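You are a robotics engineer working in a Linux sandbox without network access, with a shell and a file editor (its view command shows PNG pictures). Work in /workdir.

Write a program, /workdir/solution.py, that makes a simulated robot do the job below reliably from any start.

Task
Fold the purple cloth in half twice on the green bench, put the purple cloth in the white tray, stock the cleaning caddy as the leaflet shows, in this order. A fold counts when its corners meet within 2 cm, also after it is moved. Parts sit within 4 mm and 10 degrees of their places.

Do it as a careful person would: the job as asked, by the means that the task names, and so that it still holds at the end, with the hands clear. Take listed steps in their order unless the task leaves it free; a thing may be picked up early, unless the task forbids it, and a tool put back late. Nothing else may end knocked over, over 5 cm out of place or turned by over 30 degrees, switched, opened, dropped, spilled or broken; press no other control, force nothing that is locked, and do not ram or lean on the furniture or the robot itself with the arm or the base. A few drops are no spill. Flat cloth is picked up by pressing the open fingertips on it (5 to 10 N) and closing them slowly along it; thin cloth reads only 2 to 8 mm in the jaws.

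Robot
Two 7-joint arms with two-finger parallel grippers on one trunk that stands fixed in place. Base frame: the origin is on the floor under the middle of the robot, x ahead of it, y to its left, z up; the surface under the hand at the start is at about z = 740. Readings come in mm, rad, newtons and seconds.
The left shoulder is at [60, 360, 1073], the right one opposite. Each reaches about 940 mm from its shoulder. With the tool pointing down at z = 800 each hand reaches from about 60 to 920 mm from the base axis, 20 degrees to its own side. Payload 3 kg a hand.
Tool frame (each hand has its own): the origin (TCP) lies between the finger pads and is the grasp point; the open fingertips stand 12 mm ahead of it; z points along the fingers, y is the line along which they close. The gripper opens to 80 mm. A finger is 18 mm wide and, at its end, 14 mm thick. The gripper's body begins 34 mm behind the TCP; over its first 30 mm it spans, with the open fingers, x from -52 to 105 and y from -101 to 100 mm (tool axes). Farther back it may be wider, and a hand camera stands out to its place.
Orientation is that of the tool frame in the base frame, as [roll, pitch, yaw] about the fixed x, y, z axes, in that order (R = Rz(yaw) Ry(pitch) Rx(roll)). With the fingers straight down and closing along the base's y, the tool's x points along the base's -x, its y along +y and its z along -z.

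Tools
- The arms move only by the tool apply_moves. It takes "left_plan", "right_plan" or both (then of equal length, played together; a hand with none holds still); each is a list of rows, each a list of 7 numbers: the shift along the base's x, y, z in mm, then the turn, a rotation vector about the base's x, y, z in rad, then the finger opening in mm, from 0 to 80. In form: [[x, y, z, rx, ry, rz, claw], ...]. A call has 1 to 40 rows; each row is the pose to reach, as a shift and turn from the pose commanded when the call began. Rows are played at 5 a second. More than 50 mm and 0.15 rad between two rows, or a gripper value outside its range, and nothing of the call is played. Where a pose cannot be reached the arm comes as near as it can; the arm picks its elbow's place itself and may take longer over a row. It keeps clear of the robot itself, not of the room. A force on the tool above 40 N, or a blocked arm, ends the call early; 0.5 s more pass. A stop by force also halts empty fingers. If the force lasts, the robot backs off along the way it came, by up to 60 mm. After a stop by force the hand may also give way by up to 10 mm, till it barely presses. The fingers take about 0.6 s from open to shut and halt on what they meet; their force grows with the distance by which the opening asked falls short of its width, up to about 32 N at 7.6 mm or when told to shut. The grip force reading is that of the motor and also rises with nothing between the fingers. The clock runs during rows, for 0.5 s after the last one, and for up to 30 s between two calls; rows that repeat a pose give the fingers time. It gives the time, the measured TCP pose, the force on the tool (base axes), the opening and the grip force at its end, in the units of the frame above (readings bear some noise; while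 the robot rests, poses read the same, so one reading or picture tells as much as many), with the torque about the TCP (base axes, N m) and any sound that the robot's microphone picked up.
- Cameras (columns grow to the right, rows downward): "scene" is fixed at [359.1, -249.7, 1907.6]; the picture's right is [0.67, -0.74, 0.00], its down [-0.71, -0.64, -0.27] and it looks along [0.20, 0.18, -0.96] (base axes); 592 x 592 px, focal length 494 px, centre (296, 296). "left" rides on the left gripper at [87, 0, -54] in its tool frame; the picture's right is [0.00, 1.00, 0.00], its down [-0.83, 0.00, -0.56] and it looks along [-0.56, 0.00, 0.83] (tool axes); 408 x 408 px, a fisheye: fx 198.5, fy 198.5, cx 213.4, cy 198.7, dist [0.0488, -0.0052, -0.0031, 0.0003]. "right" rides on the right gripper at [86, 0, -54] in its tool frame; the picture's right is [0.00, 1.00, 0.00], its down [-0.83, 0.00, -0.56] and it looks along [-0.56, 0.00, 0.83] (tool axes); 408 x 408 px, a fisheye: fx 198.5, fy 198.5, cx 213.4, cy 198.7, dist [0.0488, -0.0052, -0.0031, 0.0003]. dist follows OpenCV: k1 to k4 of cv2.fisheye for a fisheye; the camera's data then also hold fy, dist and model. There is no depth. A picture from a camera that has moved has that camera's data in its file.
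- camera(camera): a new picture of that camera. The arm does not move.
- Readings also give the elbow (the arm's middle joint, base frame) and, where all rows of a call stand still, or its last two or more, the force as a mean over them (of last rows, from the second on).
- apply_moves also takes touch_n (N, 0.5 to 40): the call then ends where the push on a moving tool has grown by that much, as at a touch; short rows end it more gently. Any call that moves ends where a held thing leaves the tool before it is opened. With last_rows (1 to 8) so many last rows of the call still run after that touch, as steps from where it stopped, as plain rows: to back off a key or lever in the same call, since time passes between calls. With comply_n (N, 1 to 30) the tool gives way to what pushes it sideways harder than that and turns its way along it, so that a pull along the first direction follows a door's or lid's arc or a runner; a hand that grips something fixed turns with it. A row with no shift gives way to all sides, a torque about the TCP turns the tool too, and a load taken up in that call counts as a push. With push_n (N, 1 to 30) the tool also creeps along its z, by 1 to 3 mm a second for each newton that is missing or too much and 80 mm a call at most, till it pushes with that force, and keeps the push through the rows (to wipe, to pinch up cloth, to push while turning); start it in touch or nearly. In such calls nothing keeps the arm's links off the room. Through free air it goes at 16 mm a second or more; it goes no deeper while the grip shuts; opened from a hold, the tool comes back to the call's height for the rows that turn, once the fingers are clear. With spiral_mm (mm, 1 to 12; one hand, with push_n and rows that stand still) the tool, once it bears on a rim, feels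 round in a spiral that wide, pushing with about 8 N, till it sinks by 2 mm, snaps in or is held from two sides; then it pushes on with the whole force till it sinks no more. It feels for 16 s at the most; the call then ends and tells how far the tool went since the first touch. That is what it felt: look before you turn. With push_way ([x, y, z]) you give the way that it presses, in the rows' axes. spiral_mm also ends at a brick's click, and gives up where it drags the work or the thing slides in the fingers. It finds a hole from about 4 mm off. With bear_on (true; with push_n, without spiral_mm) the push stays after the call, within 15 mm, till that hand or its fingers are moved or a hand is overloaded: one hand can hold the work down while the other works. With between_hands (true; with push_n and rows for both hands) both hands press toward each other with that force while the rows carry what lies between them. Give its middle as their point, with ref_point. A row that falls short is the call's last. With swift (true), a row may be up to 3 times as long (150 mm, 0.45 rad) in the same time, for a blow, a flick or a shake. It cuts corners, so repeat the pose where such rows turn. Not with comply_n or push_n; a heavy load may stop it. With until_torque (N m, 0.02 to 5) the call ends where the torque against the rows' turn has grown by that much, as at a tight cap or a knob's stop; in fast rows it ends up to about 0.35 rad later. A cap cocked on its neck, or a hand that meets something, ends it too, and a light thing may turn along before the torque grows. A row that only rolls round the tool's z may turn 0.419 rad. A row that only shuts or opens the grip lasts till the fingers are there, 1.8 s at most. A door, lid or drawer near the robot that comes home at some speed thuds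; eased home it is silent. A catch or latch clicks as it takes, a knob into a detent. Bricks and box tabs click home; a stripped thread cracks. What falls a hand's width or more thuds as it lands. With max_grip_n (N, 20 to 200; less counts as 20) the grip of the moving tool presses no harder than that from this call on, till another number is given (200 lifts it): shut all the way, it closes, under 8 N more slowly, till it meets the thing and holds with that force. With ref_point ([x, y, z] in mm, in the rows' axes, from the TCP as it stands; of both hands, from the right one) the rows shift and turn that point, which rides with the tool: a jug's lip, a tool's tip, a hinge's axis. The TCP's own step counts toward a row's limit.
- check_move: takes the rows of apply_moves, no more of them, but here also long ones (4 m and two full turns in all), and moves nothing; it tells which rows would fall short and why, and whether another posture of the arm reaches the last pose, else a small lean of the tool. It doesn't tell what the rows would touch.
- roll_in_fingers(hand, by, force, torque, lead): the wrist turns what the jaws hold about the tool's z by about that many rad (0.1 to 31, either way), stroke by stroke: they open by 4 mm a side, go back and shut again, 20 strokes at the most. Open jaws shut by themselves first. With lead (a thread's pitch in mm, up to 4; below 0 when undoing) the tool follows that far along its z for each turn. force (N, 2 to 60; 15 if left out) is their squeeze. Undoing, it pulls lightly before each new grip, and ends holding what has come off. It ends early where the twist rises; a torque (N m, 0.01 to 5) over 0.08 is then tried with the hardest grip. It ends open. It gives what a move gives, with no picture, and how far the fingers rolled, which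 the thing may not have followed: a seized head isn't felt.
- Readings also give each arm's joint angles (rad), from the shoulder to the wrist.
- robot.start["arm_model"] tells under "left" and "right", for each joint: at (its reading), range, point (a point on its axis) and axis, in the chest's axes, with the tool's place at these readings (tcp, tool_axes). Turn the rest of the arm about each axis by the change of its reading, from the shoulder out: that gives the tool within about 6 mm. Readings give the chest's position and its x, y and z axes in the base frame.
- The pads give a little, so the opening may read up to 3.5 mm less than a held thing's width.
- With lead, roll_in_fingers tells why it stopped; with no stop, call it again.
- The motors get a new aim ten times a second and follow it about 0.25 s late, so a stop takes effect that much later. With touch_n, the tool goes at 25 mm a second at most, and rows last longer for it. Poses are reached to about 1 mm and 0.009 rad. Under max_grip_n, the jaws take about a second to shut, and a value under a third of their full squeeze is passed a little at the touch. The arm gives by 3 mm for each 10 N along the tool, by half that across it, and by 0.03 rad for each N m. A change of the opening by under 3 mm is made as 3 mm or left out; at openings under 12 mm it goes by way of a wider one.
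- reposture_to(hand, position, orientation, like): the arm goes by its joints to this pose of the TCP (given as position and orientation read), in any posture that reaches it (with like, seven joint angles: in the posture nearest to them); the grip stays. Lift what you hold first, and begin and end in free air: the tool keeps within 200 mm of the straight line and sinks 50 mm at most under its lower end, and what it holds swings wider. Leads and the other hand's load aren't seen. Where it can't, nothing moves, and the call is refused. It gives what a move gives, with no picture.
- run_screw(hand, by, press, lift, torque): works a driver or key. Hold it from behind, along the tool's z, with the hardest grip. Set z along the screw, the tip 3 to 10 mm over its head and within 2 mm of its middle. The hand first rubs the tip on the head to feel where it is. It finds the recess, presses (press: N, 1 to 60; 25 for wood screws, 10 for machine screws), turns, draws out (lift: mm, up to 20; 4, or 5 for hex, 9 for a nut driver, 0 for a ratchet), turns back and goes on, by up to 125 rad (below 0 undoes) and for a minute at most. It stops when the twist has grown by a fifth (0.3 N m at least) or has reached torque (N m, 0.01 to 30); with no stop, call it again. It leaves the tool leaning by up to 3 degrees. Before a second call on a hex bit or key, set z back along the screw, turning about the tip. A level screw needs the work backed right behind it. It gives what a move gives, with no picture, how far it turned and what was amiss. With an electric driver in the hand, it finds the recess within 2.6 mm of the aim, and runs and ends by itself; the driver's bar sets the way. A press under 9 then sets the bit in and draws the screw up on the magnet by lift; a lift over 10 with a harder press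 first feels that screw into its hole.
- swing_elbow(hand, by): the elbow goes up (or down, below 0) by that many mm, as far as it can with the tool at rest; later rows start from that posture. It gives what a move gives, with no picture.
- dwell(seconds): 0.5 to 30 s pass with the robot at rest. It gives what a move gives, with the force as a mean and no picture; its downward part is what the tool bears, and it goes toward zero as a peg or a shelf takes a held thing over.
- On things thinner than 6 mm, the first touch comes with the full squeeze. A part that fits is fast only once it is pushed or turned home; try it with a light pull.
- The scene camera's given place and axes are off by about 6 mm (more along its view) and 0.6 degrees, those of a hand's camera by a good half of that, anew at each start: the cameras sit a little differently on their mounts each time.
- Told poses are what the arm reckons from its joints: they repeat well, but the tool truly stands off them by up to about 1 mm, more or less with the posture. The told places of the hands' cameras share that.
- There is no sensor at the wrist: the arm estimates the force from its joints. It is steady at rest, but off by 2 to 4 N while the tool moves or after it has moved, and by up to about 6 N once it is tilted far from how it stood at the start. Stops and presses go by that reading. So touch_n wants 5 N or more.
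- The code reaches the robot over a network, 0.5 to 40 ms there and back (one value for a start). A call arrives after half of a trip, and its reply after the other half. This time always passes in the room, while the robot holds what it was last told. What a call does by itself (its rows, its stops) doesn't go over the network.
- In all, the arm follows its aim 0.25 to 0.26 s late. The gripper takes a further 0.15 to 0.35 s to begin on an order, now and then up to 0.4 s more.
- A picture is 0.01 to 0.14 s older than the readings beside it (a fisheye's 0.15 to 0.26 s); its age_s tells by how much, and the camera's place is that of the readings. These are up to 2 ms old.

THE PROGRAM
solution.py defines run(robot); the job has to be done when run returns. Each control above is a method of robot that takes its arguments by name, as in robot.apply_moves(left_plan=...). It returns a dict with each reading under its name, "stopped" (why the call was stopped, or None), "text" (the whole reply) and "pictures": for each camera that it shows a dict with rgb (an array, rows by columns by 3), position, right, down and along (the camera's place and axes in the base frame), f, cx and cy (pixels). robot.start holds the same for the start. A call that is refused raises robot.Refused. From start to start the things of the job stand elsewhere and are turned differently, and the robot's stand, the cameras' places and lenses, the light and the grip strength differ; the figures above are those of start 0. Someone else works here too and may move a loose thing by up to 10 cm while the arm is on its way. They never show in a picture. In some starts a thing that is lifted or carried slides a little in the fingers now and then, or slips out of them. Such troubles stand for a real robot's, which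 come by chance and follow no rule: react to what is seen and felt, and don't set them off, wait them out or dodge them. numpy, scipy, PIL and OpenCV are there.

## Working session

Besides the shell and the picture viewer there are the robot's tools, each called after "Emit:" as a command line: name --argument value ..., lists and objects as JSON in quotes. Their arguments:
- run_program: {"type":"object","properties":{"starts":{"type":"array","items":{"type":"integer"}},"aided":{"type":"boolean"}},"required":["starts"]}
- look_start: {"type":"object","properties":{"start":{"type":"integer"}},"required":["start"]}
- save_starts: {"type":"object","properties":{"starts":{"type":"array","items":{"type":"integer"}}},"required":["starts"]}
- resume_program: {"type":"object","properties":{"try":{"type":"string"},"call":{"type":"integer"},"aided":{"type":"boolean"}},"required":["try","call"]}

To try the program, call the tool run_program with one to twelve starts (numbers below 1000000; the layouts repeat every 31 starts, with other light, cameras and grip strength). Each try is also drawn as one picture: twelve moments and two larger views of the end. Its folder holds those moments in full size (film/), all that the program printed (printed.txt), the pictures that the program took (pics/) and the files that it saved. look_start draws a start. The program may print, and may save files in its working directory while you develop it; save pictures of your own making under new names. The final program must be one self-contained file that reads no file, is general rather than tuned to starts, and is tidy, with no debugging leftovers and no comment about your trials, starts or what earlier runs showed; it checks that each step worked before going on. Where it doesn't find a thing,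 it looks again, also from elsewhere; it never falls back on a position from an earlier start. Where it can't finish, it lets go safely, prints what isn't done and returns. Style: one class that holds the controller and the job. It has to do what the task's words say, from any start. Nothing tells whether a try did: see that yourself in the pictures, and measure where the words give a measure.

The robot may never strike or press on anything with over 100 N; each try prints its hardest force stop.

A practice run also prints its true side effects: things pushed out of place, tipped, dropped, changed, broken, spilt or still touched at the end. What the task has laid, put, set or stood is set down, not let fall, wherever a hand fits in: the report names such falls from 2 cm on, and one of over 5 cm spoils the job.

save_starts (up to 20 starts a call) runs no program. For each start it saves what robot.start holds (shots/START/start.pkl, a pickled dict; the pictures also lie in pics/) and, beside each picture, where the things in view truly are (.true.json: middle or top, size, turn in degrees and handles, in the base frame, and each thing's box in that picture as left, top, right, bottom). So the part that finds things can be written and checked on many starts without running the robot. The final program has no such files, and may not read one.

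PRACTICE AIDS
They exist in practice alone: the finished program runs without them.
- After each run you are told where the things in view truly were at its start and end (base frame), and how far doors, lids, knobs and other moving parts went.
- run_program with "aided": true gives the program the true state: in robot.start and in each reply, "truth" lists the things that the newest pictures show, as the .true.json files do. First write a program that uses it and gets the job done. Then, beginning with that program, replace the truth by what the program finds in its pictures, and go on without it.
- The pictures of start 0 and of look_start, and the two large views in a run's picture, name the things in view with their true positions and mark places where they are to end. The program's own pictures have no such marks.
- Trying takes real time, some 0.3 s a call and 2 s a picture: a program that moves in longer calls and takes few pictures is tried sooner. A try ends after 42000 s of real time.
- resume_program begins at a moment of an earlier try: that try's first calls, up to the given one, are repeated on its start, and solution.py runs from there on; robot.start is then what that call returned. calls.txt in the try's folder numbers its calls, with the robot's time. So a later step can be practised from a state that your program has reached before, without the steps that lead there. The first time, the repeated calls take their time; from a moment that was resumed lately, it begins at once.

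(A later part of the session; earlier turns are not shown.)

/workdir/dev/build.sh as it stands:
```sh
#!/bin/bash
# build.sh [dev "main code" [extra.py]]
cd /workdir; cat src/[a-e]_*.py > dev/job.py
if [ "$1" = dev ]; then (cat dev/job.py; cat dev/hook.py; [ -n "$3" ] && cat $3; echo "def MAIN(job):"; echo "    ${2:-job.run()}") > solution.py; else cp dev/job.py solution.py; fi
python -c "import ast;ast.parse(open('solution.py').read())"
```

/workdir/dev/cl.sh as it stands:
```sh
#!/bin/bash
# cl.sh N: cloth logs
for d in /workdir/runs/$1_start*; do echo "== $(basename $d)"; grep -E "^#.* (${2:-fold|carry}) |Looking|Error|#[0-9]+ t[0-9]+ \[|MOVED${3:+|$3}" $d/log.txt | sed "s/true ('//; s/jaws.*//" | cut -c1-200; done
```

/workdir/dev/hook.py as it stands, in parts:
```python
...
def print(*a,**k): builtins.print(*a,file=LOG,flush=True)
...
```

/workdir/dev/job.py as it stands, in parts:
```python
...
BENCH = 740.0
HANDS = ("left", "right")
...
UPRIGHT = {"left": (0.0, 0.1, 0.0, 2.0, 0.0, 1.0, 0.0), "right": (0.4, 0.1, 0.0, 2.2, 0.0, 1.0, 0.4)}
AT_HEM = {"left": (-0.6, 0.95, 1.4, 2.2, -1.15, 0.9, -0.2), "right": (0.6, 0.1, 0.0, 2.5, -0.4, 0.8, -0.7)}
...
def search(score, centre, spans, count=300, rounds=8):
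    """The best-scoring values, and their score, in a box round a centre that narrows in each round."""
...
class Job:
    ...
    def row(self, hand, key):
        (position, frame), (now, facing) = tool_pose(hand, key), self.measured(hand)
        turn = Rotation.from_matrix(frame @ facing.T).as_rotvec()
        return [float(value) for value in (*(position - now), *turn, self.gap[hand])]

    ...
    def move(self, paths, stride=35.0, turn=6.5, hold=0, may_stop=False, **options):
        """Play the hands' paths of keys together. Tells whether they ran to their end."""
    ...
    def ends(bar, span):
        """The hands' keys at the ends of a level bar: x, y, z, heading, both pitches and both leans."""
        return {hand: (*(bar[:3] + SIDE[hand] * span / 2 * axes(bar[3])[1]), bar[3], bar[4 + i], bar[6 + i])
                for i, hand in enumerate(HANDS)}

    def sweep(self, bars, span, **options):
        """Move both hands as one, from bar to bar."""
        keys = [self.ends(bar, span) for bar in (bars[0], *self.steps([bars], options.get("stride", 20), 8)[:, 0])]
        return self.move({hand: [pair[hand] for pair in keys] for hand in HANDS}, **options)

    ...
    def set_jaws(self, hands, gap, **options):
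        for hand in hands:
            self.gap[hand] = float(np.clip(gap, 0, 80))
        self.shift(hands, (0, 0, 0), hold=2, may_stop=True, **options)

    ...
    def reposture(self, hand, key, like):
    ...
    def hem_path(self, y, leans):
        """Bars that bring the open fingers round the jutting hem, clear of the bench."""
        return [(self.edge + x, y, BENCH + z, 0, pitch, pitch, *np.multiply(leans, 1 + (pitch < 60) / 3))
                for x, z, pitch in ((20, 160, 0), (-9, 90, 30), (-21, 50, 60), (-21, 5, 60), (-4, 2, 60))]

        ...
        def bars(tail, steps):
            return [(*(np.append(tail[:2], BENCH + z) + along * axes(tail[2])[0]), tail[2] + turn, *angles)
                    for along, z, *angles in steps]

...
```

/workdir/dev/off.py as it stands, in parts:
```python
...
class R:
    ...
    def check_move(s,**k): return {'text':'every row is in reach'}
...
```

Emit:
run_program --starts '[1,2,3,5,9,23]' --aided true

```text
start 1: the program ran to its end; ended at 189 s after 96 calls; force stops 0; side effects: none; picture: runs/044_start1/film.png
truly, at the start (base frame, mm): purple cloth middle [678.0, -14.0, 741.0], its own corners [[467.0, 126.0, 741.0], [536.0, -223.0, 741.0], [886.0, -149.0, 741.0], [818.0, 190.0, 741.0]], 100% lying open; green bench top [797.0, 383.0, 740.0], turned -90.0 degrees; tray top [763.0, -391.0, 744.0], turned -97.0 degrees; teal mister middle [804.0, 503.0, 794.0], turned -7.0 degrees; red dust blower middle [670.0, 521.0, 799.0], turned -136.0 degrees; yellow lens brush middle [725.0, 378.0, 792.0], turned -126.0 degrees; blue swab tube middle [754.0, 447.0, 781.0], turned 32.0 degrees; orange squeegee middle [731.0, 326.0, 771.0], turned -104.0 degrees; white mister cap middle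 [639.0, 278.0, 753.0], turned -65.0 degrees; brass thumb nut middle [547.0, 678.0, 753.0], turned -90.0 degrees; brass thumb nut middle [547.0, 758.0, 753.0], turned -90.0 degrees; white tray middle [763.0, -391.0, 755.0], turned -97.0 degrees; brass thumb nut middle [599.0, 718.0, 753.0], turned -90.0 degrees; brass thumb nut middle [599.0, 638.0, 753.0], turned -90.0 degrees
truly, at the end (base frame, mm): purple cloth middle [747.0, -393.0, 748.0], its own corners [[676.0, -300.0, 750.0], [677.0, -296.0, 745.0], [671.0, -300.0, 747.0], [676.0, -297.0, 748.0]], 26% lying open; green bench top [797.0, 383.0, 740.0], turned -90.0 degrees; tray top [763.0, -391.0, 744.0], turned -97.0 degrees; teal mister middle [804.0, 503.0, 794.0], turned -7.0 degrees; red dust blower middle [670.0, 521.0, 799.0], turned -136.0 degrees; yellow lens brush middle [725.0, 378.0, 792.0], turned -126.0 degrees; blue swab tube middle [754.0, 447.0, 781.0], turned 32.0 degrees; orange squeegee middle [731.0, 326.0, 771.0], turned -104.0 degrees; white mister cap middle [639.0, 278.0, 753.0], turned -65.0 degrees; cleaning caddy middle [547.0, 388.0, 757.0], turned -90.0 degrees; brass thumb nut middle [599.0, 638.0, 753.0], turned -90.0 degrees; brass thumb nut middle [547.0, 678.0, 753.0], turned -90.0 degrees; white tray middle [763.0, -391.0, 755.0], turned -97.0 degrees

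start 2: the program ran to its end; ended at 246 s after 142 calls; force stops 0; side effects: none; picture: runs/044_start2/film.png
truly, at the start (base frame, mm): purple cloth middle [682.0, -87.0, 741.0], its own corners [[470.0, 51.0, 741.0], [541.0, -297.0, 741.0], [890.0, -221.0, 741.0], [821.0, 118.0, 741.0]], 100% lying open; green bench top [797.0, 283.0, 740.0], turned -90.0 degrees; tray top [660.0, -500.0, 744.0], turned -87.0 degrees; teal mister middle [761.0, 252.0, 794.0], turned -40.0 degrees; red dust blower middle [834.0, 154.0, 799.0], turned 138.0 degrees; yellow lens brush middle [678.0, 347.0, 792.0], turned -127.0 degrees; blue swab tube middle [734.0, 146.0, 781.0], turned 132.0 degrees; orange squeegee middle [645.0, 241.0, 771.0], turned -56.0 degrees; white mister cap middle [857.0, 247.0, 753.0], turned 111.0 degrees; cleaning caddy middle [547.0, 288.0, 757.0], turned -90.0 degrees; brass thumb nut middle [599.0, 538.0, 753.0], turned -90.0 degrees; white tray middle [660.0, -500.0, 755.0], turned -87.0 degrees; brass thumb nut middle [547.0, 578.0, 753.0], turned -90.0 degrees
truly, at the end (base frame, mm): purple cloth middle [516.0, -169.0, 744.0], its own corners [[424.0, -233.0, 742.0], [434.0, -271.0, 739.0], [427.0, -9.0, 737.0], [443.0, 0.0, 740.0]], 45% lying open; tray top [660.0, -500.0, 744.0], turned -87.0 degrees; teal mister middle [761.0, 252.0, 794.0], turned -40.0 degrees; red dust blower middle [834.0, 154.0, 799.0], turned 138.0 degrees; yellow lens brush middle [678.0, 347.0, 792.0], turned -127.0 degrees; blue swab tube middle [734.0, 146.0, 781.0], turned 132.0 degrees; orange squeegee middle [645.0, 241.0, 771.0], turned -56.0 degrees; white mister cap middle [857.0, 247.0, 753.0], turned 111.0 degrees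; cleaning caddy middle [547.0, 288.0, 757.0], turned -90.0 degrees; brass thumb nut middle [599.0, 538.0, 753.0], turned -90.0 degrees; clamp rest middle [652.0, 598.0, 746.0], turned -90.0 degrees; clear press plate middle [707.0, 598.0, 770.0], turned -90.0 degrees

start 3: the program ran to its end; ended at 316 s after 168 calls; force stops 0; side effects: none; picture: runs/044_start3/film.png
truly, at the start (base frame, mm): purple cloth middle [707.0, -37.0, 741.0], its own corners [[501.0, 110.0, 741.0], [558.0, -240.0, 741.0], [910.0, -180.0, 741.0], [855.0, 162.0, 741.0]], 100% lying open; green bench top [797.0, 333.0, 740.0], turned -90.0 degrees; tray top [715.0, -407.0, 744.0], turned -95.0 degrees; teal mister middle [766.0, 326.0, 794.0], turned 3.0 degrees; red dust blower middle [738.0, 485.0, 799.0], turned 119.0 degrees; yellow lens brush middle [784.0, 264.0, 792.0], turned -76.0 degrees; blue swab tube middle [721.0, 352.0, 781.0], turned 5.0 degrees; orange squeegee middle [656.0, 240.0, 771.0], turned -82.0 degrees; white mister cap middle [806.0, 519.0, 753.0], turned 105.0 degrees; cleaning caddy middle [547.0, 338.0, 757.0], turned -90.0 degrees; brass thumb nut middle [599.0, 588.0, 753.0], turned -90.0 degrees; white tray middle [715.0, -407.0, 755.0], turned -95.0 degrees; brass thumb nut middle [547.0, 628.0, 753.0], turned -90.0 degrees
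truly, at the end (base frame, mm): purple cloth middle [744.0, -342.0, 763.0], its own corners [[793.0, -438.0, 745.0], [823.0, -303.0, 763.0], [639.0, -279.0, 770.0], [646.0, -281.0, 774.0]], 22% lying open; green bench top [797.0, 333.0, 740.0], turned -90.0 degrees; tray top [715.0, -407.0, 744.0], turned -95.0 degrees; teal mister middle [766.0, 326.0, 794.0], turned 3.0 degrees; red dust blower middle [738.0, 485.0, 799.0], turned 119.0 degrees; yellow lens brush middle [784.0, 264.0, 792.0], turned -76.0 degrees; blue swab tube middle [721.0, 352.0, 781.0], turned 5.0 degrees; orange squeegee middle [656.0, 240.0, 771.0], turned -82.0 degrees; white mister cap middle [806.0, 519.0, 753.0], turned 105.0 degrees; white tray middle [715.0, -407.0, 755.0], turned -95.0 degrees; cleaning caddy middle [547.0, 338.0, 757.0], turned -90.0 degrees; brass thumb nut middle [599.0, 588.0, 753.0], turned -90.0 degrees; brass thumb nut middle [599.0, 668.0, 753.0], turned -90.0 degrees

start 5: the program ran to its end; ended at 335 s after 211 calls; force stops 0; side effects: none; picture: runs/044_start5/film.png
truly, at the start (base frame, mm): purple cloth middle [679.0, -25.0, 741.0], its own corners [[464.0, 107.0, 741.0], [544.0, -238.0, 741.0], [891.0, -153.0, 741.0], [812.0, 184.0, 741.0]], 100% lying open; green bench top [797.0, 333.0, 740.0], turned -90.0 degrees; tray top [649.0, -409.0, 744.0], turned -73.0 degrees; teal mister middle [812.0, 376.0, 794.0], turned 116.0 degrees; red dust blower middle [747.0, 444.0, 799.0], turned -160.0 degrees; yellow lens brush middle [652.0, 364.0, 792.0], turned -79.0 degrees; blue swab tube middle [767.0, 308.0, 781.0], turned -1.0 degrees; orange squeegee middle [626.0, 262.0, 771.0], turned -59.0 degrees; white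 mister cap middle [680.0, 203.0, 753.0], turned 125.0 degrees; white tray middle [649.0, -409.0, 755.0], turned -73.0 degrees; brass thumb nut middle [547.0, 708.0, 753.0], turned -90.0 degrees; brass thumb nut middle [547.0, 628.0, 753.0], turned -90.0 degrees; brass thumb nut middle [599.0, 668.0, 753.0], turned -90.0 degrees; brass thumb nut middle [599.0, 588.0, 753.0], turned -90.0 degrees; clamp rest middle [652.0, 648.0, 746.0], turned -90.0 degrees; red frame middle [637.0, 883.0, 756.0], turned 180.0 degrees
truly, at the end (base frame, mm): purple cloth middle [545.0, -180.0, 745.0], its own corners [[452.0, -271.0, 750.0], [467.0, -245.0, 741.0], [452.0, -13.0, 741.0], [446.0, -72.0, 742.0]], 41% lying open; green bench top [797.0, 333.0, 740.0], turned -90.0 degrees; tray top [649.0, -409.0, 744.0], turned -73.0 degrees; teal mister middle [812.0, 376.0, 794.0], turned 116.0 degrees; red dust blower middle [747.0, 444.0, 799.0], turned -160.0 degrees; yellow lens brush middle [652.0, 364.0, 792.0], turned -79.0 degrees; blue swab tube middle [767.0, 308.0, 781.0], turned -1.0 degrees; orange squeegee middle [626.0, 262.0, 771.0], turned -59.0 degrees; white mister cap middle [680.0, 203.0, 753.0], turned 125.0 degrees; white tray middle [649.0, -409.0, 755.0], turned -73.0 degrees; cleaning caddy middle [547.0, 338.0, 757.0], turned -90.0 degrees

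start 9: the program ran to its end; ended at 189 s after 96 calls; force stops 0; side effects: none; picture: runs/044_start9/film.png
truly, at the start (base frame, mm): purple cloth middle [688.0, 10.0, 741.0], its own corners [[489.0, 166.0, 741.0], [530.0, -186.0, 741.0], [884.0, -141.0, 741.0], [845.0, 202.0, 741.0]], 100% lying open; green bench top [797.0, 383.0, 740.0], turned -90.0 degrees; tray top [680.0, -341.0, 744.0], turned -99.0 degrees; teal mister middle [665.0, 468.0, 794.0], turned -164.0 degrees; red dust blower middle [785.0, 436.0, 799.0], turned -85.0 degrees; yellow lens brush middle [667.0, 301.0, 792.0], turned -79.0 degrees; blue swab tube middle [796.0, 362.0, 781.0], turned -37.0 degrees; orange squeegee middle [729.0, 346.0, 771.0], turned -63.0 degrees; white mister cap middle [710.0, 281.0, 753.0], turned -109.0 degrees; brass thumb nut middle [547.0, 678.0, 753.0], turned -90.0 degrees; brass thumb nut middle [547.0, 758.0, 753.0], turned -90.0 degrees; white tray middle [680.0, -341.0, 755.0], turned -99.0 degrees; brass thumb nut middle [599.0, 718.0, 753.0], turned -90.0 degrees; brass thumb nut middle [599.0, 638.0, 753.0], turned -90.0 degrees; clamp rest middle [652.0, 698.0, 746.0], turned -90.0 degrees
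truly, at the end (base frame, mm): purple cloth middle [670.0, -339.0, 747.0], its own corners [[597.0, -245.0, 750.0], [600.0, -241.0, 745.0], [594.0, -247.0, 747.0], [594.0, -246.0, 748.0]], 26% lying open; green bench top [797.0, 383.0, 740.0], turned -90.0 degrees; tray top [680.0, -341.0, 744.0], turned -99.0 degrees; teal mister middle [665.0, 468.0, 794.0], turned -164.0 degrees; red dust blower middle [785.0, 436.0, 799.0], turned -85.0 degrees; yellow lens brush middle [667.0, 301.0, 792.0], turned -79.0 degrees; blue swab tube middle [796.0, 362.0, 781.0], turned -37.0 degrees; orange squeegee middle [729.0, 346.0, 771.0], turned -63.0 degrees; white mister cap middle [710.0, 281.0, 753.0], turned -109.0 degrees; cleaning caddy middle [547.0, 388.0, 757.0], turned -90.0 degrees; white tray middle [680.0, -341.0, 755.0], turned -99.0 degrees; brass thumb nut middle [599.0, 638.0, 753.0], turned -90.0 degrees; brass thumb nut middle [547.0, 678.0, 753.0], turned -90.0 degrees

start 23: the program ran to its end; ended at 297 s after 196 calls; force stops 0; side effects: none; picture: runs/044_start23/film.png
truly, at the start (base frame, mm): purple cloth middle [660.0, -149.0, 741.0], its own corners [[454.0, -3.0, 741.0], [512.0, -353.0, 741.0], [863.0, -290.0, 741.0], [807.0, 51.0, 741.0]], 100% lying open; green bench top [797.0, 233.0, 740.0], turned -90.0 degrees; tray top [692.0, -533.0, 744.0], turned -79.0 degrees; teal mister middle [754.0, 312.0, 794.0], turned -105.0 degrees; red dust blower middle [744.0, 117.0, 799.0], turned 34.0 degrees; yellow lens brush middle [665.0, 280.0, 792.0], turned -97.0 degrees; blue swab tube middle [686.0, 351.0, 781.0], turned 141.0 degrees; orange squeegee middle [713.0, 207.0, 771.0], turned -95.0 degrees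; white mister cap middle [615.0, 181.0, 753.0], turned -37.0 degrees; brass thumb nut middle [547.0, 608.0, 753.0], turned -90.0 degrees; red frame middle [637.0, 783.0, 756.0], turned 180.0 degrees; brass thumb nut middle [599.0, 568.0, 753.0], turned -90.0 degrees; brass thumb nut middle [547.0, 528.0, 753.0], turned -90.0 degrees; purple glue tube middle [772.0, 713.0, 829.0], turned 0.0 degrees; clamp rest middle [652.0, 548.0, 746.0], turned -90.0 degrees; brass thumb nut middle [599.0, 488.0, 753.0], turned -90.0 degrees
truly, at the end (base frame, mm): purple cloth middle [549.0, -125.0, 746.0], its own corners [[465.0, -139.0, 746.0], [474.0, -193.0, 741.0], [441.0, 3.0, 741.0], [456.0, 7.0, 742.0]], 39% lying open; green bench top [797.0, 233.0, 740.0], turned -90.0 degrees; tray top [692.0, -533.0, 744.0], turned -79.0 degrees; teal mister middle [754.0, 312.0, 794.0], turned -105.0 degrees; red dust blower middle [744.0, 117.0, 799.0], turned 34.0 degrees; yellow lens brush middle [665.0, 280.0, 792.0], turned -97.0 degrees; blue swab tube middle [686.0, 351.0, 781.0], turned 141.0 degrees; orange squeegee middle [713.0, 207.0, 771.0], turned -95.0 degrees; white mister cap middle [615.0, 181.0, 753.0], turned -37.0 degrees; cleaning caddy middle [547.0, 238.0, 757.0], turned -90.0 degrees; clamp rest middle [652.0, 548.0, 746.0], turned -90.0 degrees; clear press plate middle [707.0, 548.0, 770.0], turned -90.0 degrees
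```

```bash
cd /workdir; dev/cl.sh 044 "" "tail \[(6|4[5-9])" | grep -v MOVED | cut -c1-160
```

```text
== 044_start1
   tail [615.5 -30.  -90.  355. ] -> [618.3 -32.1 -89.6 342.2] 1.15
   tail [618.3 -32.1 -89.6 355. ] -> [613.6 -31.9 -89.3 352.3] 0.85
#35 t66 fold  [613.6 -31.9 -89.3 352.3] | [[434 -37 742] [789 -20 743] [792 -22 741] [439 -34 741]]', 751.0, 0.51, 'gap 6 4') 
#71 t134 fold  [ 466.6 -124.    -0.1  174.6] | [[459 -36 746] [465 -32 741] [459 -38 743] [460 -35 744]]', 760.0, 0.25, 'GAP 9') 
#91 t182 carry  None | [[676 -300 750] [677 -296 745] [671 -300 747] [676 -297 748]]', 763.0, 0.26, 'GAP 7') 
== 044_start2
   #27 t54 ['left hand out of reach, approached as far as the arm can: row 15 (row 15: the arm would meet the other arm; short by 3.0 mm and 0.'] ('l', [462.1, 
Looking again, as a move ended early: a pose was out of reach.
Looking again, as the cloth doesn't slide to the bench's edge.
#102 t172 fold  [ 462.1 -144.7    1.6  260.9] | [[457 -238 746] [468 -274 741] [453 -15 741] [465 -7 741]]', 765.0, 0.44) 
Looking again, as the fingers missed the cloth.
Looking again, as the fingers missed the cloth.
== 044_start23
   #27 t55 ['left hand out of reach, approached as far as the arm can: row 12 (row 12: the arm would meet the other arm; short by 6.0 mm and 0.'] ('l', [463.8, 
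Looking again, as a move ended early: a pose was out of reach.
Looking again, as the cloth doesn't slide to the bench's edge.
#116 t189 fold  [ 448.6 -106.1    2.5  231.1] | [[443 -177 748] [465 -220 741] [436 7 741] [449 10 743]]', 775.0, 0.42) 
Looking again, as the cloth doesn't slide to the bench's edge.
Looking again, as the cloth doesn't slide to the bench's edge.
== 044_start3
   #27 t56 ['left hand out of reach, approached as far as the arm can: row 17 (row 17: the arm would meet the other arm; short by 3.0 mm and 0.'] ('l', [462.7, 
Looking again, as a move ended early: a pose was out of reach.
Looking again, as the cloth doesn't slide to the bench's edge.
#118 t219 fold  [ 449.7 -169.9   -2.5  266.7] | [[469 -219 743] [435 -304 740] [454 -36 741] [459 -35 743]]', 787.0, 0.42) 
Looking again, as the fingers missed the cloth.
#168 t316 carry  None | [[793 -438 745] [823 -303 763] [639 -279 770] [646 -281 774]]', 796.0, 0.22) 
== 044_start5
   #27 t58 ['left hand out of reach, approached as far as the arm can: row 15 (row 15: the arm would meet the other arm; short by 3.0 mm and 0.'] ('l', [463.5, 
Looking again, as a move ended early: a pose was out of reach.
Looking again, as the cloth doesn't slide to the bench's edge.
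Looking again, as the cloth doesn't slide to the bench's edge.
Looking again, as the cloth doesn't slide to the bench's edge.
#211 t335 fold  [ 457.7 -189.6    4.3  233.1] | [[452 -271 750] [467 -245 741] [452 -13 741] [446 -72 742]]', 775.0, 0.41) 
== 044_start9
   tail [618.   -6.2 -90.  354.5] -> [623.2 -14.3 -89.5 338.2] 1.01
   tail [623.2 -14.3 -89.5 354.5] -> [618.1 -14.4 -89.4 352.6] 0.82
#35 t65 fold  [618.1 -14.4 -89.4 352.6] | [[440 -12 743] [794 -3 743] [796 -8 741] [443 -13 741]]', 751.0, 0.51, 'gap 4 6') 
   tail [474.6 -94.3  -2.8 175.4] -> [475.2 -93.9  -3.  178.6] 1.35
#71 t135 fold  [475.2 -93.9  -3.  178.6] | [[470 -9 746] [477 -7 741] [474 -13 742] [471 -11 744]]', 758.0, 0.26, 'GAP 9') 
#91 t182 carry  None | [[597 -245 750] [600 -241 745] [594 -247 747] [594 -246 748]]', 759.0, 0.26, 'GAP 9') 
```

```bash
cd /workdir; grep -h "#27 t" runs/044_start*/log.txt | sed 's/left hand out of reach, approached as far as the arm can//' | cut -c1-240; cat > dev/x3.py <<'E'
import re
def chk(job,bars,span):
    steps=job.steps([bars],30,8)[:,0]
    keys=[job.ends(b,span) for b in steps][:40]
    t=job.robot.r.check_move(**{h+'_plan':[job.row(h,k[h]) for k in keys] for h in HANDS})['text']
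    if 'every row is in reach' in t: return 'ok%d'%len(steps)
    r=int(re.search(r'row (\d+)',t).group(1)); return '%s%s@y%d'%(t[t.find(' hand')-5:t.find(' hand')].strip()[-1:],'M' if 'other arm' in t else 'R',steps[r-1][1])
def X3(job):
    job.edge=448.5; job.set_jaws(HANDS,0); job.move({'left':[(480,330,1000,90,0,0)],'right':[(500,-200,1000,-90,0,0)]},stride=45,turn=8)
    for yc in (-155,-50,50):
        leans=(0,15); span=311
        path=job.hem_path(yc,leans)
        for (hand,key),lean in reversed(list(zip(job.ends(path[0],span).items(),leans))): job.reposture(hand,key,AT_HEM[hand] if lean else UPRIGHT[hand])
        lift=[(job.edge+x,yc,BENCH+z,0,p,p,*leans) for x,z,p in ((-4,60,52),(3,170,30),(33,310,5),(53,366,0))]
        job.sweep([*path[:3],*lift],span,stride=35)
        for ye in (-45,-5):
          for tl in (-30,-40,-50):
            out=[]
            for tr in (-25,-15,0):
                D=[(617,ye-a,740+z,90,p,q,0,15) for a,z,p,q in ((-20,364,-30,0),(-20,334,-30,0),(45,314,-30,0),(110,273,(tl-30)/2,tr/3),(195,205,tl,tr),(246,170,tl,tr),(330,170,tl,tr))]
                out.append(chk(job,[lift[-1],*D],span))
            print(yc,ye,tl,out)
        job.sweep([lift[-1],(480,yc,950,0,0,0,0,15)],span,stride=35)
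E
bash dev/build.sh dev "X3(job)" dev/x3.py
```

```text
   #27 t54 [': row 15 (row 15: the arm would meet the other arm; short by 3.0 mm and 0.'] ('l', [462.1, -246.2, 935.7], [1.5, -0.8, 1.3], 1.8) ('r', [769.9, -252.4, 935.1], [-0.3, 1.3, -0.9], 1.8)
   #27 t55 [': row 12 (row 12: the arm would meet the other arm; short by 6.0 mm and 0.'] ('l', [463.8, -214.1, 959.3], [-0.8, 1.9, 0.3], 1.7) ('r', [768.8, -221.9, 956.7], [1.5, 0.0, 0.2], 2.0)
   #27 t56 [': row 17 (row 17: the arm would meet the other arm; short by 3.0 mm and 0.'] ('l', [462.7, -267.3, 922.2], [0.0, 0.5, 0.4], 2.0) ('r', [769.3, -273.4, 921.2], [0.8, -0.2, -0.1], 2.0)
   #27 t58 [': row 15 (row 15: the arm would meet the other arm; short by 3.0 mm and 0.'] ('l', [463.5, -247.3, 936.6], [0.4, -1.2, 1.4], 2.0) ('r', [768.4, -252.8, 935.6], [-0.6, 1.1, 1.1], 2.0)
```

Emit:
run_program --starts '[3]' --aided true

```text
start 3: the program ran to its end; ended at 45 s after 68 calls; force stops 0; side effects: none; picture: runs/045_start3/film.png
truly, at the start (base frame, mm): purple cloth middle [707.0, -37.0, 741.0], its own corners [[501.0, 110.0, 741.0], [558.0, -240.0, 741.0], [910.0, -180.0, 741.0], [855.0, 162.0, 741.0]], 100% lying open; green bench top [797.0, 333.0, 740.0], turned -90.0 degrees; tray top [715.0, -407.0, 744.0], turned -95.0 degrees; teal mister middle [766.0, 326.0, 794.0], turned 3.0 degrees; red dust blower middle [738.0, 485.0, 799.0], turned 119.0 degrees; yellow lens brush middle [784.0, 264.0, 792.0], turned -76.0 degrees; blue swab tube middle [721.0, 352.0, 781.0], turned 5.0 degrees; orange squeegee middle [656.0, 240.0, 771.0], turned -82.0 degrees; white mister cap middle [806.0, 519.0, 753.0], turned 105.0 degrees; cleaning caddy middle [547.0, 338.0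, 757.0], turned -90.0 degrees; brass thumb nut middle [599.0, 588.0, 753.0], turned -90.0 degrees; white tray middle [715.0, -407.0, 755.0], turned -95.0 degrees; brass thumb nut middle [547.0, 628.0, 753.0], turned -90.0 degrees
truly, at the end (base frame, mm): purple cloth middle [707.0, -37.0, 741.0], its own corners [[501.0, 110.0, 741.0], [558.0, -240.0, 741.0], [910.0, -180.0, 741.0], [855.0, 162.0, 741.0]], 100% lying open; green bench top [797.0, 333.0, 740.0], turned -90.0 degrees; tray top [715.0, -407.0, 744.0], turned -95.0 degrees; teal mister middle [766.0, 326.0, 794.0], turned 3.0 degrees; red dust blower middle [738.0, 485.0, 799.0], turned 119.0 degrees; yellow lens brush middle [784.0, 264.0, 792.0], turned -76.0 degrees; blue swab tube middle [721.0, 352.0, 781.0], turned 5.0 degrees; orange squeegee middle [656.0, 240.0, 771.0], turned -82.0 degrees; white mister cap middle [806.0, 519.0, 753.0], turned 105.0 degrees; cleaning caddy middle [547.0, 338.0, 757.0], turned -90.0 degrees; white tray middle [715.0, -407.0, 755.0], turned -95.0 degrees
```

```bash
cd /workdir; cut -c1-200 runs/045_start3/log.txt
```

```text
   repost right [ 468.5 -310.5  900.     0.     0.    20. ] [0.32, -0.07, -0.1, 2.61, -0.52, 0.76, -0.94]
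   repost left [468.5   0.5 900.    0.    0.    0. ] [0.07, 0.28, 0.66, 2.23, -0.26, 0.71, -0.67]
-155 -45 -30 ['M@y-218', 'M@y-291', 'ok32']
-155 -45 -40 ['ok32', 'ok32', 'ok32']
-155 -45 -50 ['ok32', 'ok32', 'ok32']
-155 -5 -30 ['M@y-178', 'M@y-307', 'ok32']
-155 -5 -40 ['ok32', 'ok32', 'ok32']
-155 -5 -50 ['ok32', 'ok32', 'ok32']
   repost right [ 468.5 -205.5  900.     0.     0.    20. ] [0.56, 0.03, -0.1, 2.48, -0.42, 0.84, -0.8]
   repost left [468.5 105.5 900.    0.    0.    0. ] [-0.29, 0.09, 0.84, 2.46, -0.12, 0.62, -0.93]
-50 -45 -30 ['M@y-197', 'M@y-274', 'ok32']
-50 -45 -40 ['ok32', 'ok32', 'ok32']
-50 -45 -50 ['ok32', 'ok32', 'ok32']
-50 -5 -30 ['M@y-178', 'M@y-307', 'ok32']
-50 -5 -40 ['ok32', 'ok32', 'ok32']
-50 -5 -50 ['ok32', 'ok32', 'ok32']
   repost right [ 468.5 -105.5  900.     0.     0.    20. ] [0.78, 0.16, -0.14, 2.29, -0.32, 0.93, -0.7]
   repost left [468.5 205.5 900.    0.    0.    0. ] [0.62, -0.05, -0.26, 2.61, -0.03, 0.58, -1.19]
50 -45 -30 ['M@y-197', 'M@y-218', 'ok32']
50 -45 -40 ['M@y-347', 'ok32', 'ok32']
50 -45 -50 ['ok32', 'ok32', 'ok32']
50 -5 -30 ['M@y-157', 'M@y-200', 'ok32']
50 -5 -40 ['ok32', 'ok32', 'ok32']
50 -5 -50 ['ok32', 'ok32', 'ok32']
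END t45 real 49 {'mister': ([766, 326, 794], 3.0, 0), 'cap': ([806, 519, 753], 105.0, 0), 'blower': ([738, 485, 799], 119.0, 0), 'brush': ([784, 264, 792], -76.0, 0), 'swab tube': ([721, 352, 781], 5.
```

```bash
cd /workdir; cat >> dev/x3.py <<'E'
def margin(job,bars):
    best=None
    for span in (131,121,111,101,91,81):
        r=chk(job,bars,span)
        if not r.startswith('ok'): return '%s(%s %s)'%(best,r[0:2],job.bad)
        best=131-span
    return best
def chk(job,bars,span):
    steps=np.array([bars[0],*job.steps([bars],45,8)[:,0]])
    keys=[job.ends(b,span) for b in steps][:40]
    t=job.robot.r.check_move(**{h+'_plan':[job.row(h,k[h]) for k in keys] for h in HANDS})['text']
    if 'every row is in reach' in t: return 'ok%d'%len(steps)
    r=int(re.search(r'row (\d+)',t).group(1)); job.bad='%d,%d'%(steps[r-1][0],steps[r-1][2]); return '%s%s'%(t[t.find(' hand')-5:t.find(' hand')].strip()[-1:],'M' if 'other arm' in t else 'R')
def X4(job):
    job.edge=448.5; job.set_jaws(HANDS,0); job.move({'left':[(480,330,1000,90,0,0)],'right':[(500,-200,1000,-90,0,0)]},stride=45,turn=8)
    for yc in (-135,-85):
      for leans in ((-13,15),(-18,15),(-22,15)):
        span=131
        path=job.hem_path(yc,leans); path=[(*p[:2],p[2]+40,*p[3:]) for p in path]
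        job.move({'left':[job.key['left']+[0,60,0,0,0,0]]})
        for (hand,key),lean in reversed(list(zip(job.ends(path[0],span).items(),leans))): job.reposture(hand,key,AT_HEM[hand] if lean else UPRIGHT[hand])
        lift=[(job.edge+x,yc,BENCH+z,0,p,p,*leans) for x,z,p in ((-4,60,52),(3,170,30),(33,310,5),(53,366,0))]
        real=job.hem_path(yc,leans)
        print(yc,leans,'grip',margin(job,[path[0],*real[1:],*lift]))
        job.sweep([*path[:3],*lift],span,stride=35)
        for sl,sr in ((0,0),(3,3),(6,6),(0,6),(8,0)):
            D=[(466+a,yc,740+z,0,p,p,leans[0]-sl*k,leans[1]-sr*k) for a,z,p,k in ((-72,375,0,0),(-72,300,0,0),(-7,300,0,0),(53,270,0,0),(133,200,0,1),(271,140,0,1),(170,143,0,.5),(115,105,3,0),(60,52,18,0),(15,14,18,0))]
            print('    ',sl,sr,margin(job,[lift[-1],*D[:6]]),margin(job,[lift[-1],*D]))
        job.sweep([lift[-1],(480,yc,950,0,0,0,*leans)],span,stride=35)
E
bash dev/build.sh dev "X4(job)" dev/x3.py
```

```text
(no output)
```

Emit:
run_program --starts '[3]' --aided true

```text
start 3: the program ran to its end; ended at 94 s after 342 calls; force stops 0; side effects: none; picture: runs/046_start3/film.png
truly, at the start (base frame, mm): purple cloth middle [707.0, -37.0, 741.0], its own corners [[501.0, 110.0, 741.0], [558.0, -240.0, 741.0], [910.0, -180.0, 741.0], [855.0, 162.0, 741.0]], 100% lying open; green bench top [797.0, 333.0, 740.0], turned -90.0 degrees; tray top [715.0, -407.0, 744.0], turned -95.0 degrees; teal mister middle [766.0, 326.0, 794.0], turned 3.0 degrees; red dust blower middle [738.0, 485.0, 799.0], turned 119.0 degrees; yellow lens brush middle [784.0, 264.0, 792.0], turned -76.0 degrees; blue swab tube middle [721.0, 352.0, 781.0], turned 5.0 degrees; orange squeegee middle [656.0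, 240.0, 771.0], turned -82.0 degrees; white mister cap middle [806.0, 519.0, 753.0], turned 105.0 degrees; cleaning caddy middle [547.0, 338.0, 757.0], turned -90.0 degrees; brass thumb nut middle [599.0, 588.0, 753.0], turned -90.0 degrees; white tray middle [715.0, -407.0, 755.0], turned -95.0 degrees; brass thumb nut middle [547.0, 628.0, 753.0], turned -90.0 degrees
truly, at the end (base frame, mm): purple cloth middle [707.0, -37.0, 741.0], its own corners [[501.0, 110.0, 741.0], [558.0, -240.0, 741.0], [910.0, -180.0, 741.0], [855.0, 162.0, 741.0]], 100% lying open; green bench top [797.0, 333.0, 740.0], turned -90.0 degrees; tray top [715.0, -407.0, 744.0], turned -95.0 degrees; teal mister middle [766.0, 326.0, 794.0], turned 3.0 degrees; red dust blower middle [738.0, 485.0, 799.0], turned 119.0 degrees; yellow lens brush middle [784.0, 264.0, 792.0], turned -76.0 degrees; blue swab tube middle [721.0, 352.0, 781.0], turned 5.0 degrees; orange squeegee middle [656.0, 240.0, 771.0], turned -82.0 degrees; white mister cap middle [806.0, 519.0, 753.0], turned 105.0 degrees; white tray middle [715.0, -407.0, 755.0], turned -95.0 degrees; cleaning caddy middle [547.0, 338.0, 757.0], turned -90.0 degrees
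```

```bash
cd /workdir; grep -v repost runs/046_start3/log.txt | cut -c1-200
```

```text
-135 (-13, 15) grip 20(M 468,940)
     0 0 0(M 737,880) 0(M 737,880)
     3 3 10(M 737,880) 10(M 737,880)
     6 6 20(M 394,1115) 20(M 394,1115)
     0 6 10(M 737,880) 10(M 737,880)
     8 0 20(M 394,1115) 20(M 394,1115)
-135 (-18, 15) grip 40(M 468,940)
     0 0 10(M 737,880) 10(M 737,880)
     3 3 30(M 737,880) 30(M 737,880)
     6 6 40(M 501,1106) 40(M 501,1106)
     0 6 30(M 737,880) 30(M 737,880)
     8 0 40(M 501,1106) 40(M 501,1106)
-135 (-22, 15) grip 50
     0 0 30(M 737,880) 30(M 737,880)
     3 3 50 50
     6 6 50 50
     0 6 40(M 737,880) 40(M 737,880)
     8 0 50 50
-85 (-13, 15) grip 20(M 468,940)
     0 0 None(M 737,880) None(M 737,880)
     3 3 10(M 737,880) 10(M 737,880)
     6 6 20(M 465,1109) 20(M 465,1109)
     0 6 10(M 737,880) 10(M 737,880)
     8 0 20(M 465,1109) 20(M 465,1109)
-85 (-18, 15) grip 40(M 468,940)
     0 0 10(M 737,880) 10(M 737,880)
     3 3 30(M 737,880) 30(M 737,880)
     6 6 40(M 501,1106) 40(M 501,1106)
     0 6 30(M 737,880) 30(M 737,880)
     8 0 40(M 501,1106) 40(M 501,1106)
-85 (-22, 15) grip 50
     0 0 30(M 737,880) 30(M 737,880)
     3 3 50 50
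     6 6 50 50
     0 6 50 50
     8 0 50 50
END t94 real 148 {'mister': ([766, 326, 794], 3.0, 0), 'cap': ([806, 519, 753], 105.0, 0), 'blower': ([738, 485, 799], 119.0, 0), 'brush': ([784, 264, 792], -76.0, 0), 'swab tube': ([721, 352, 781], 5
```

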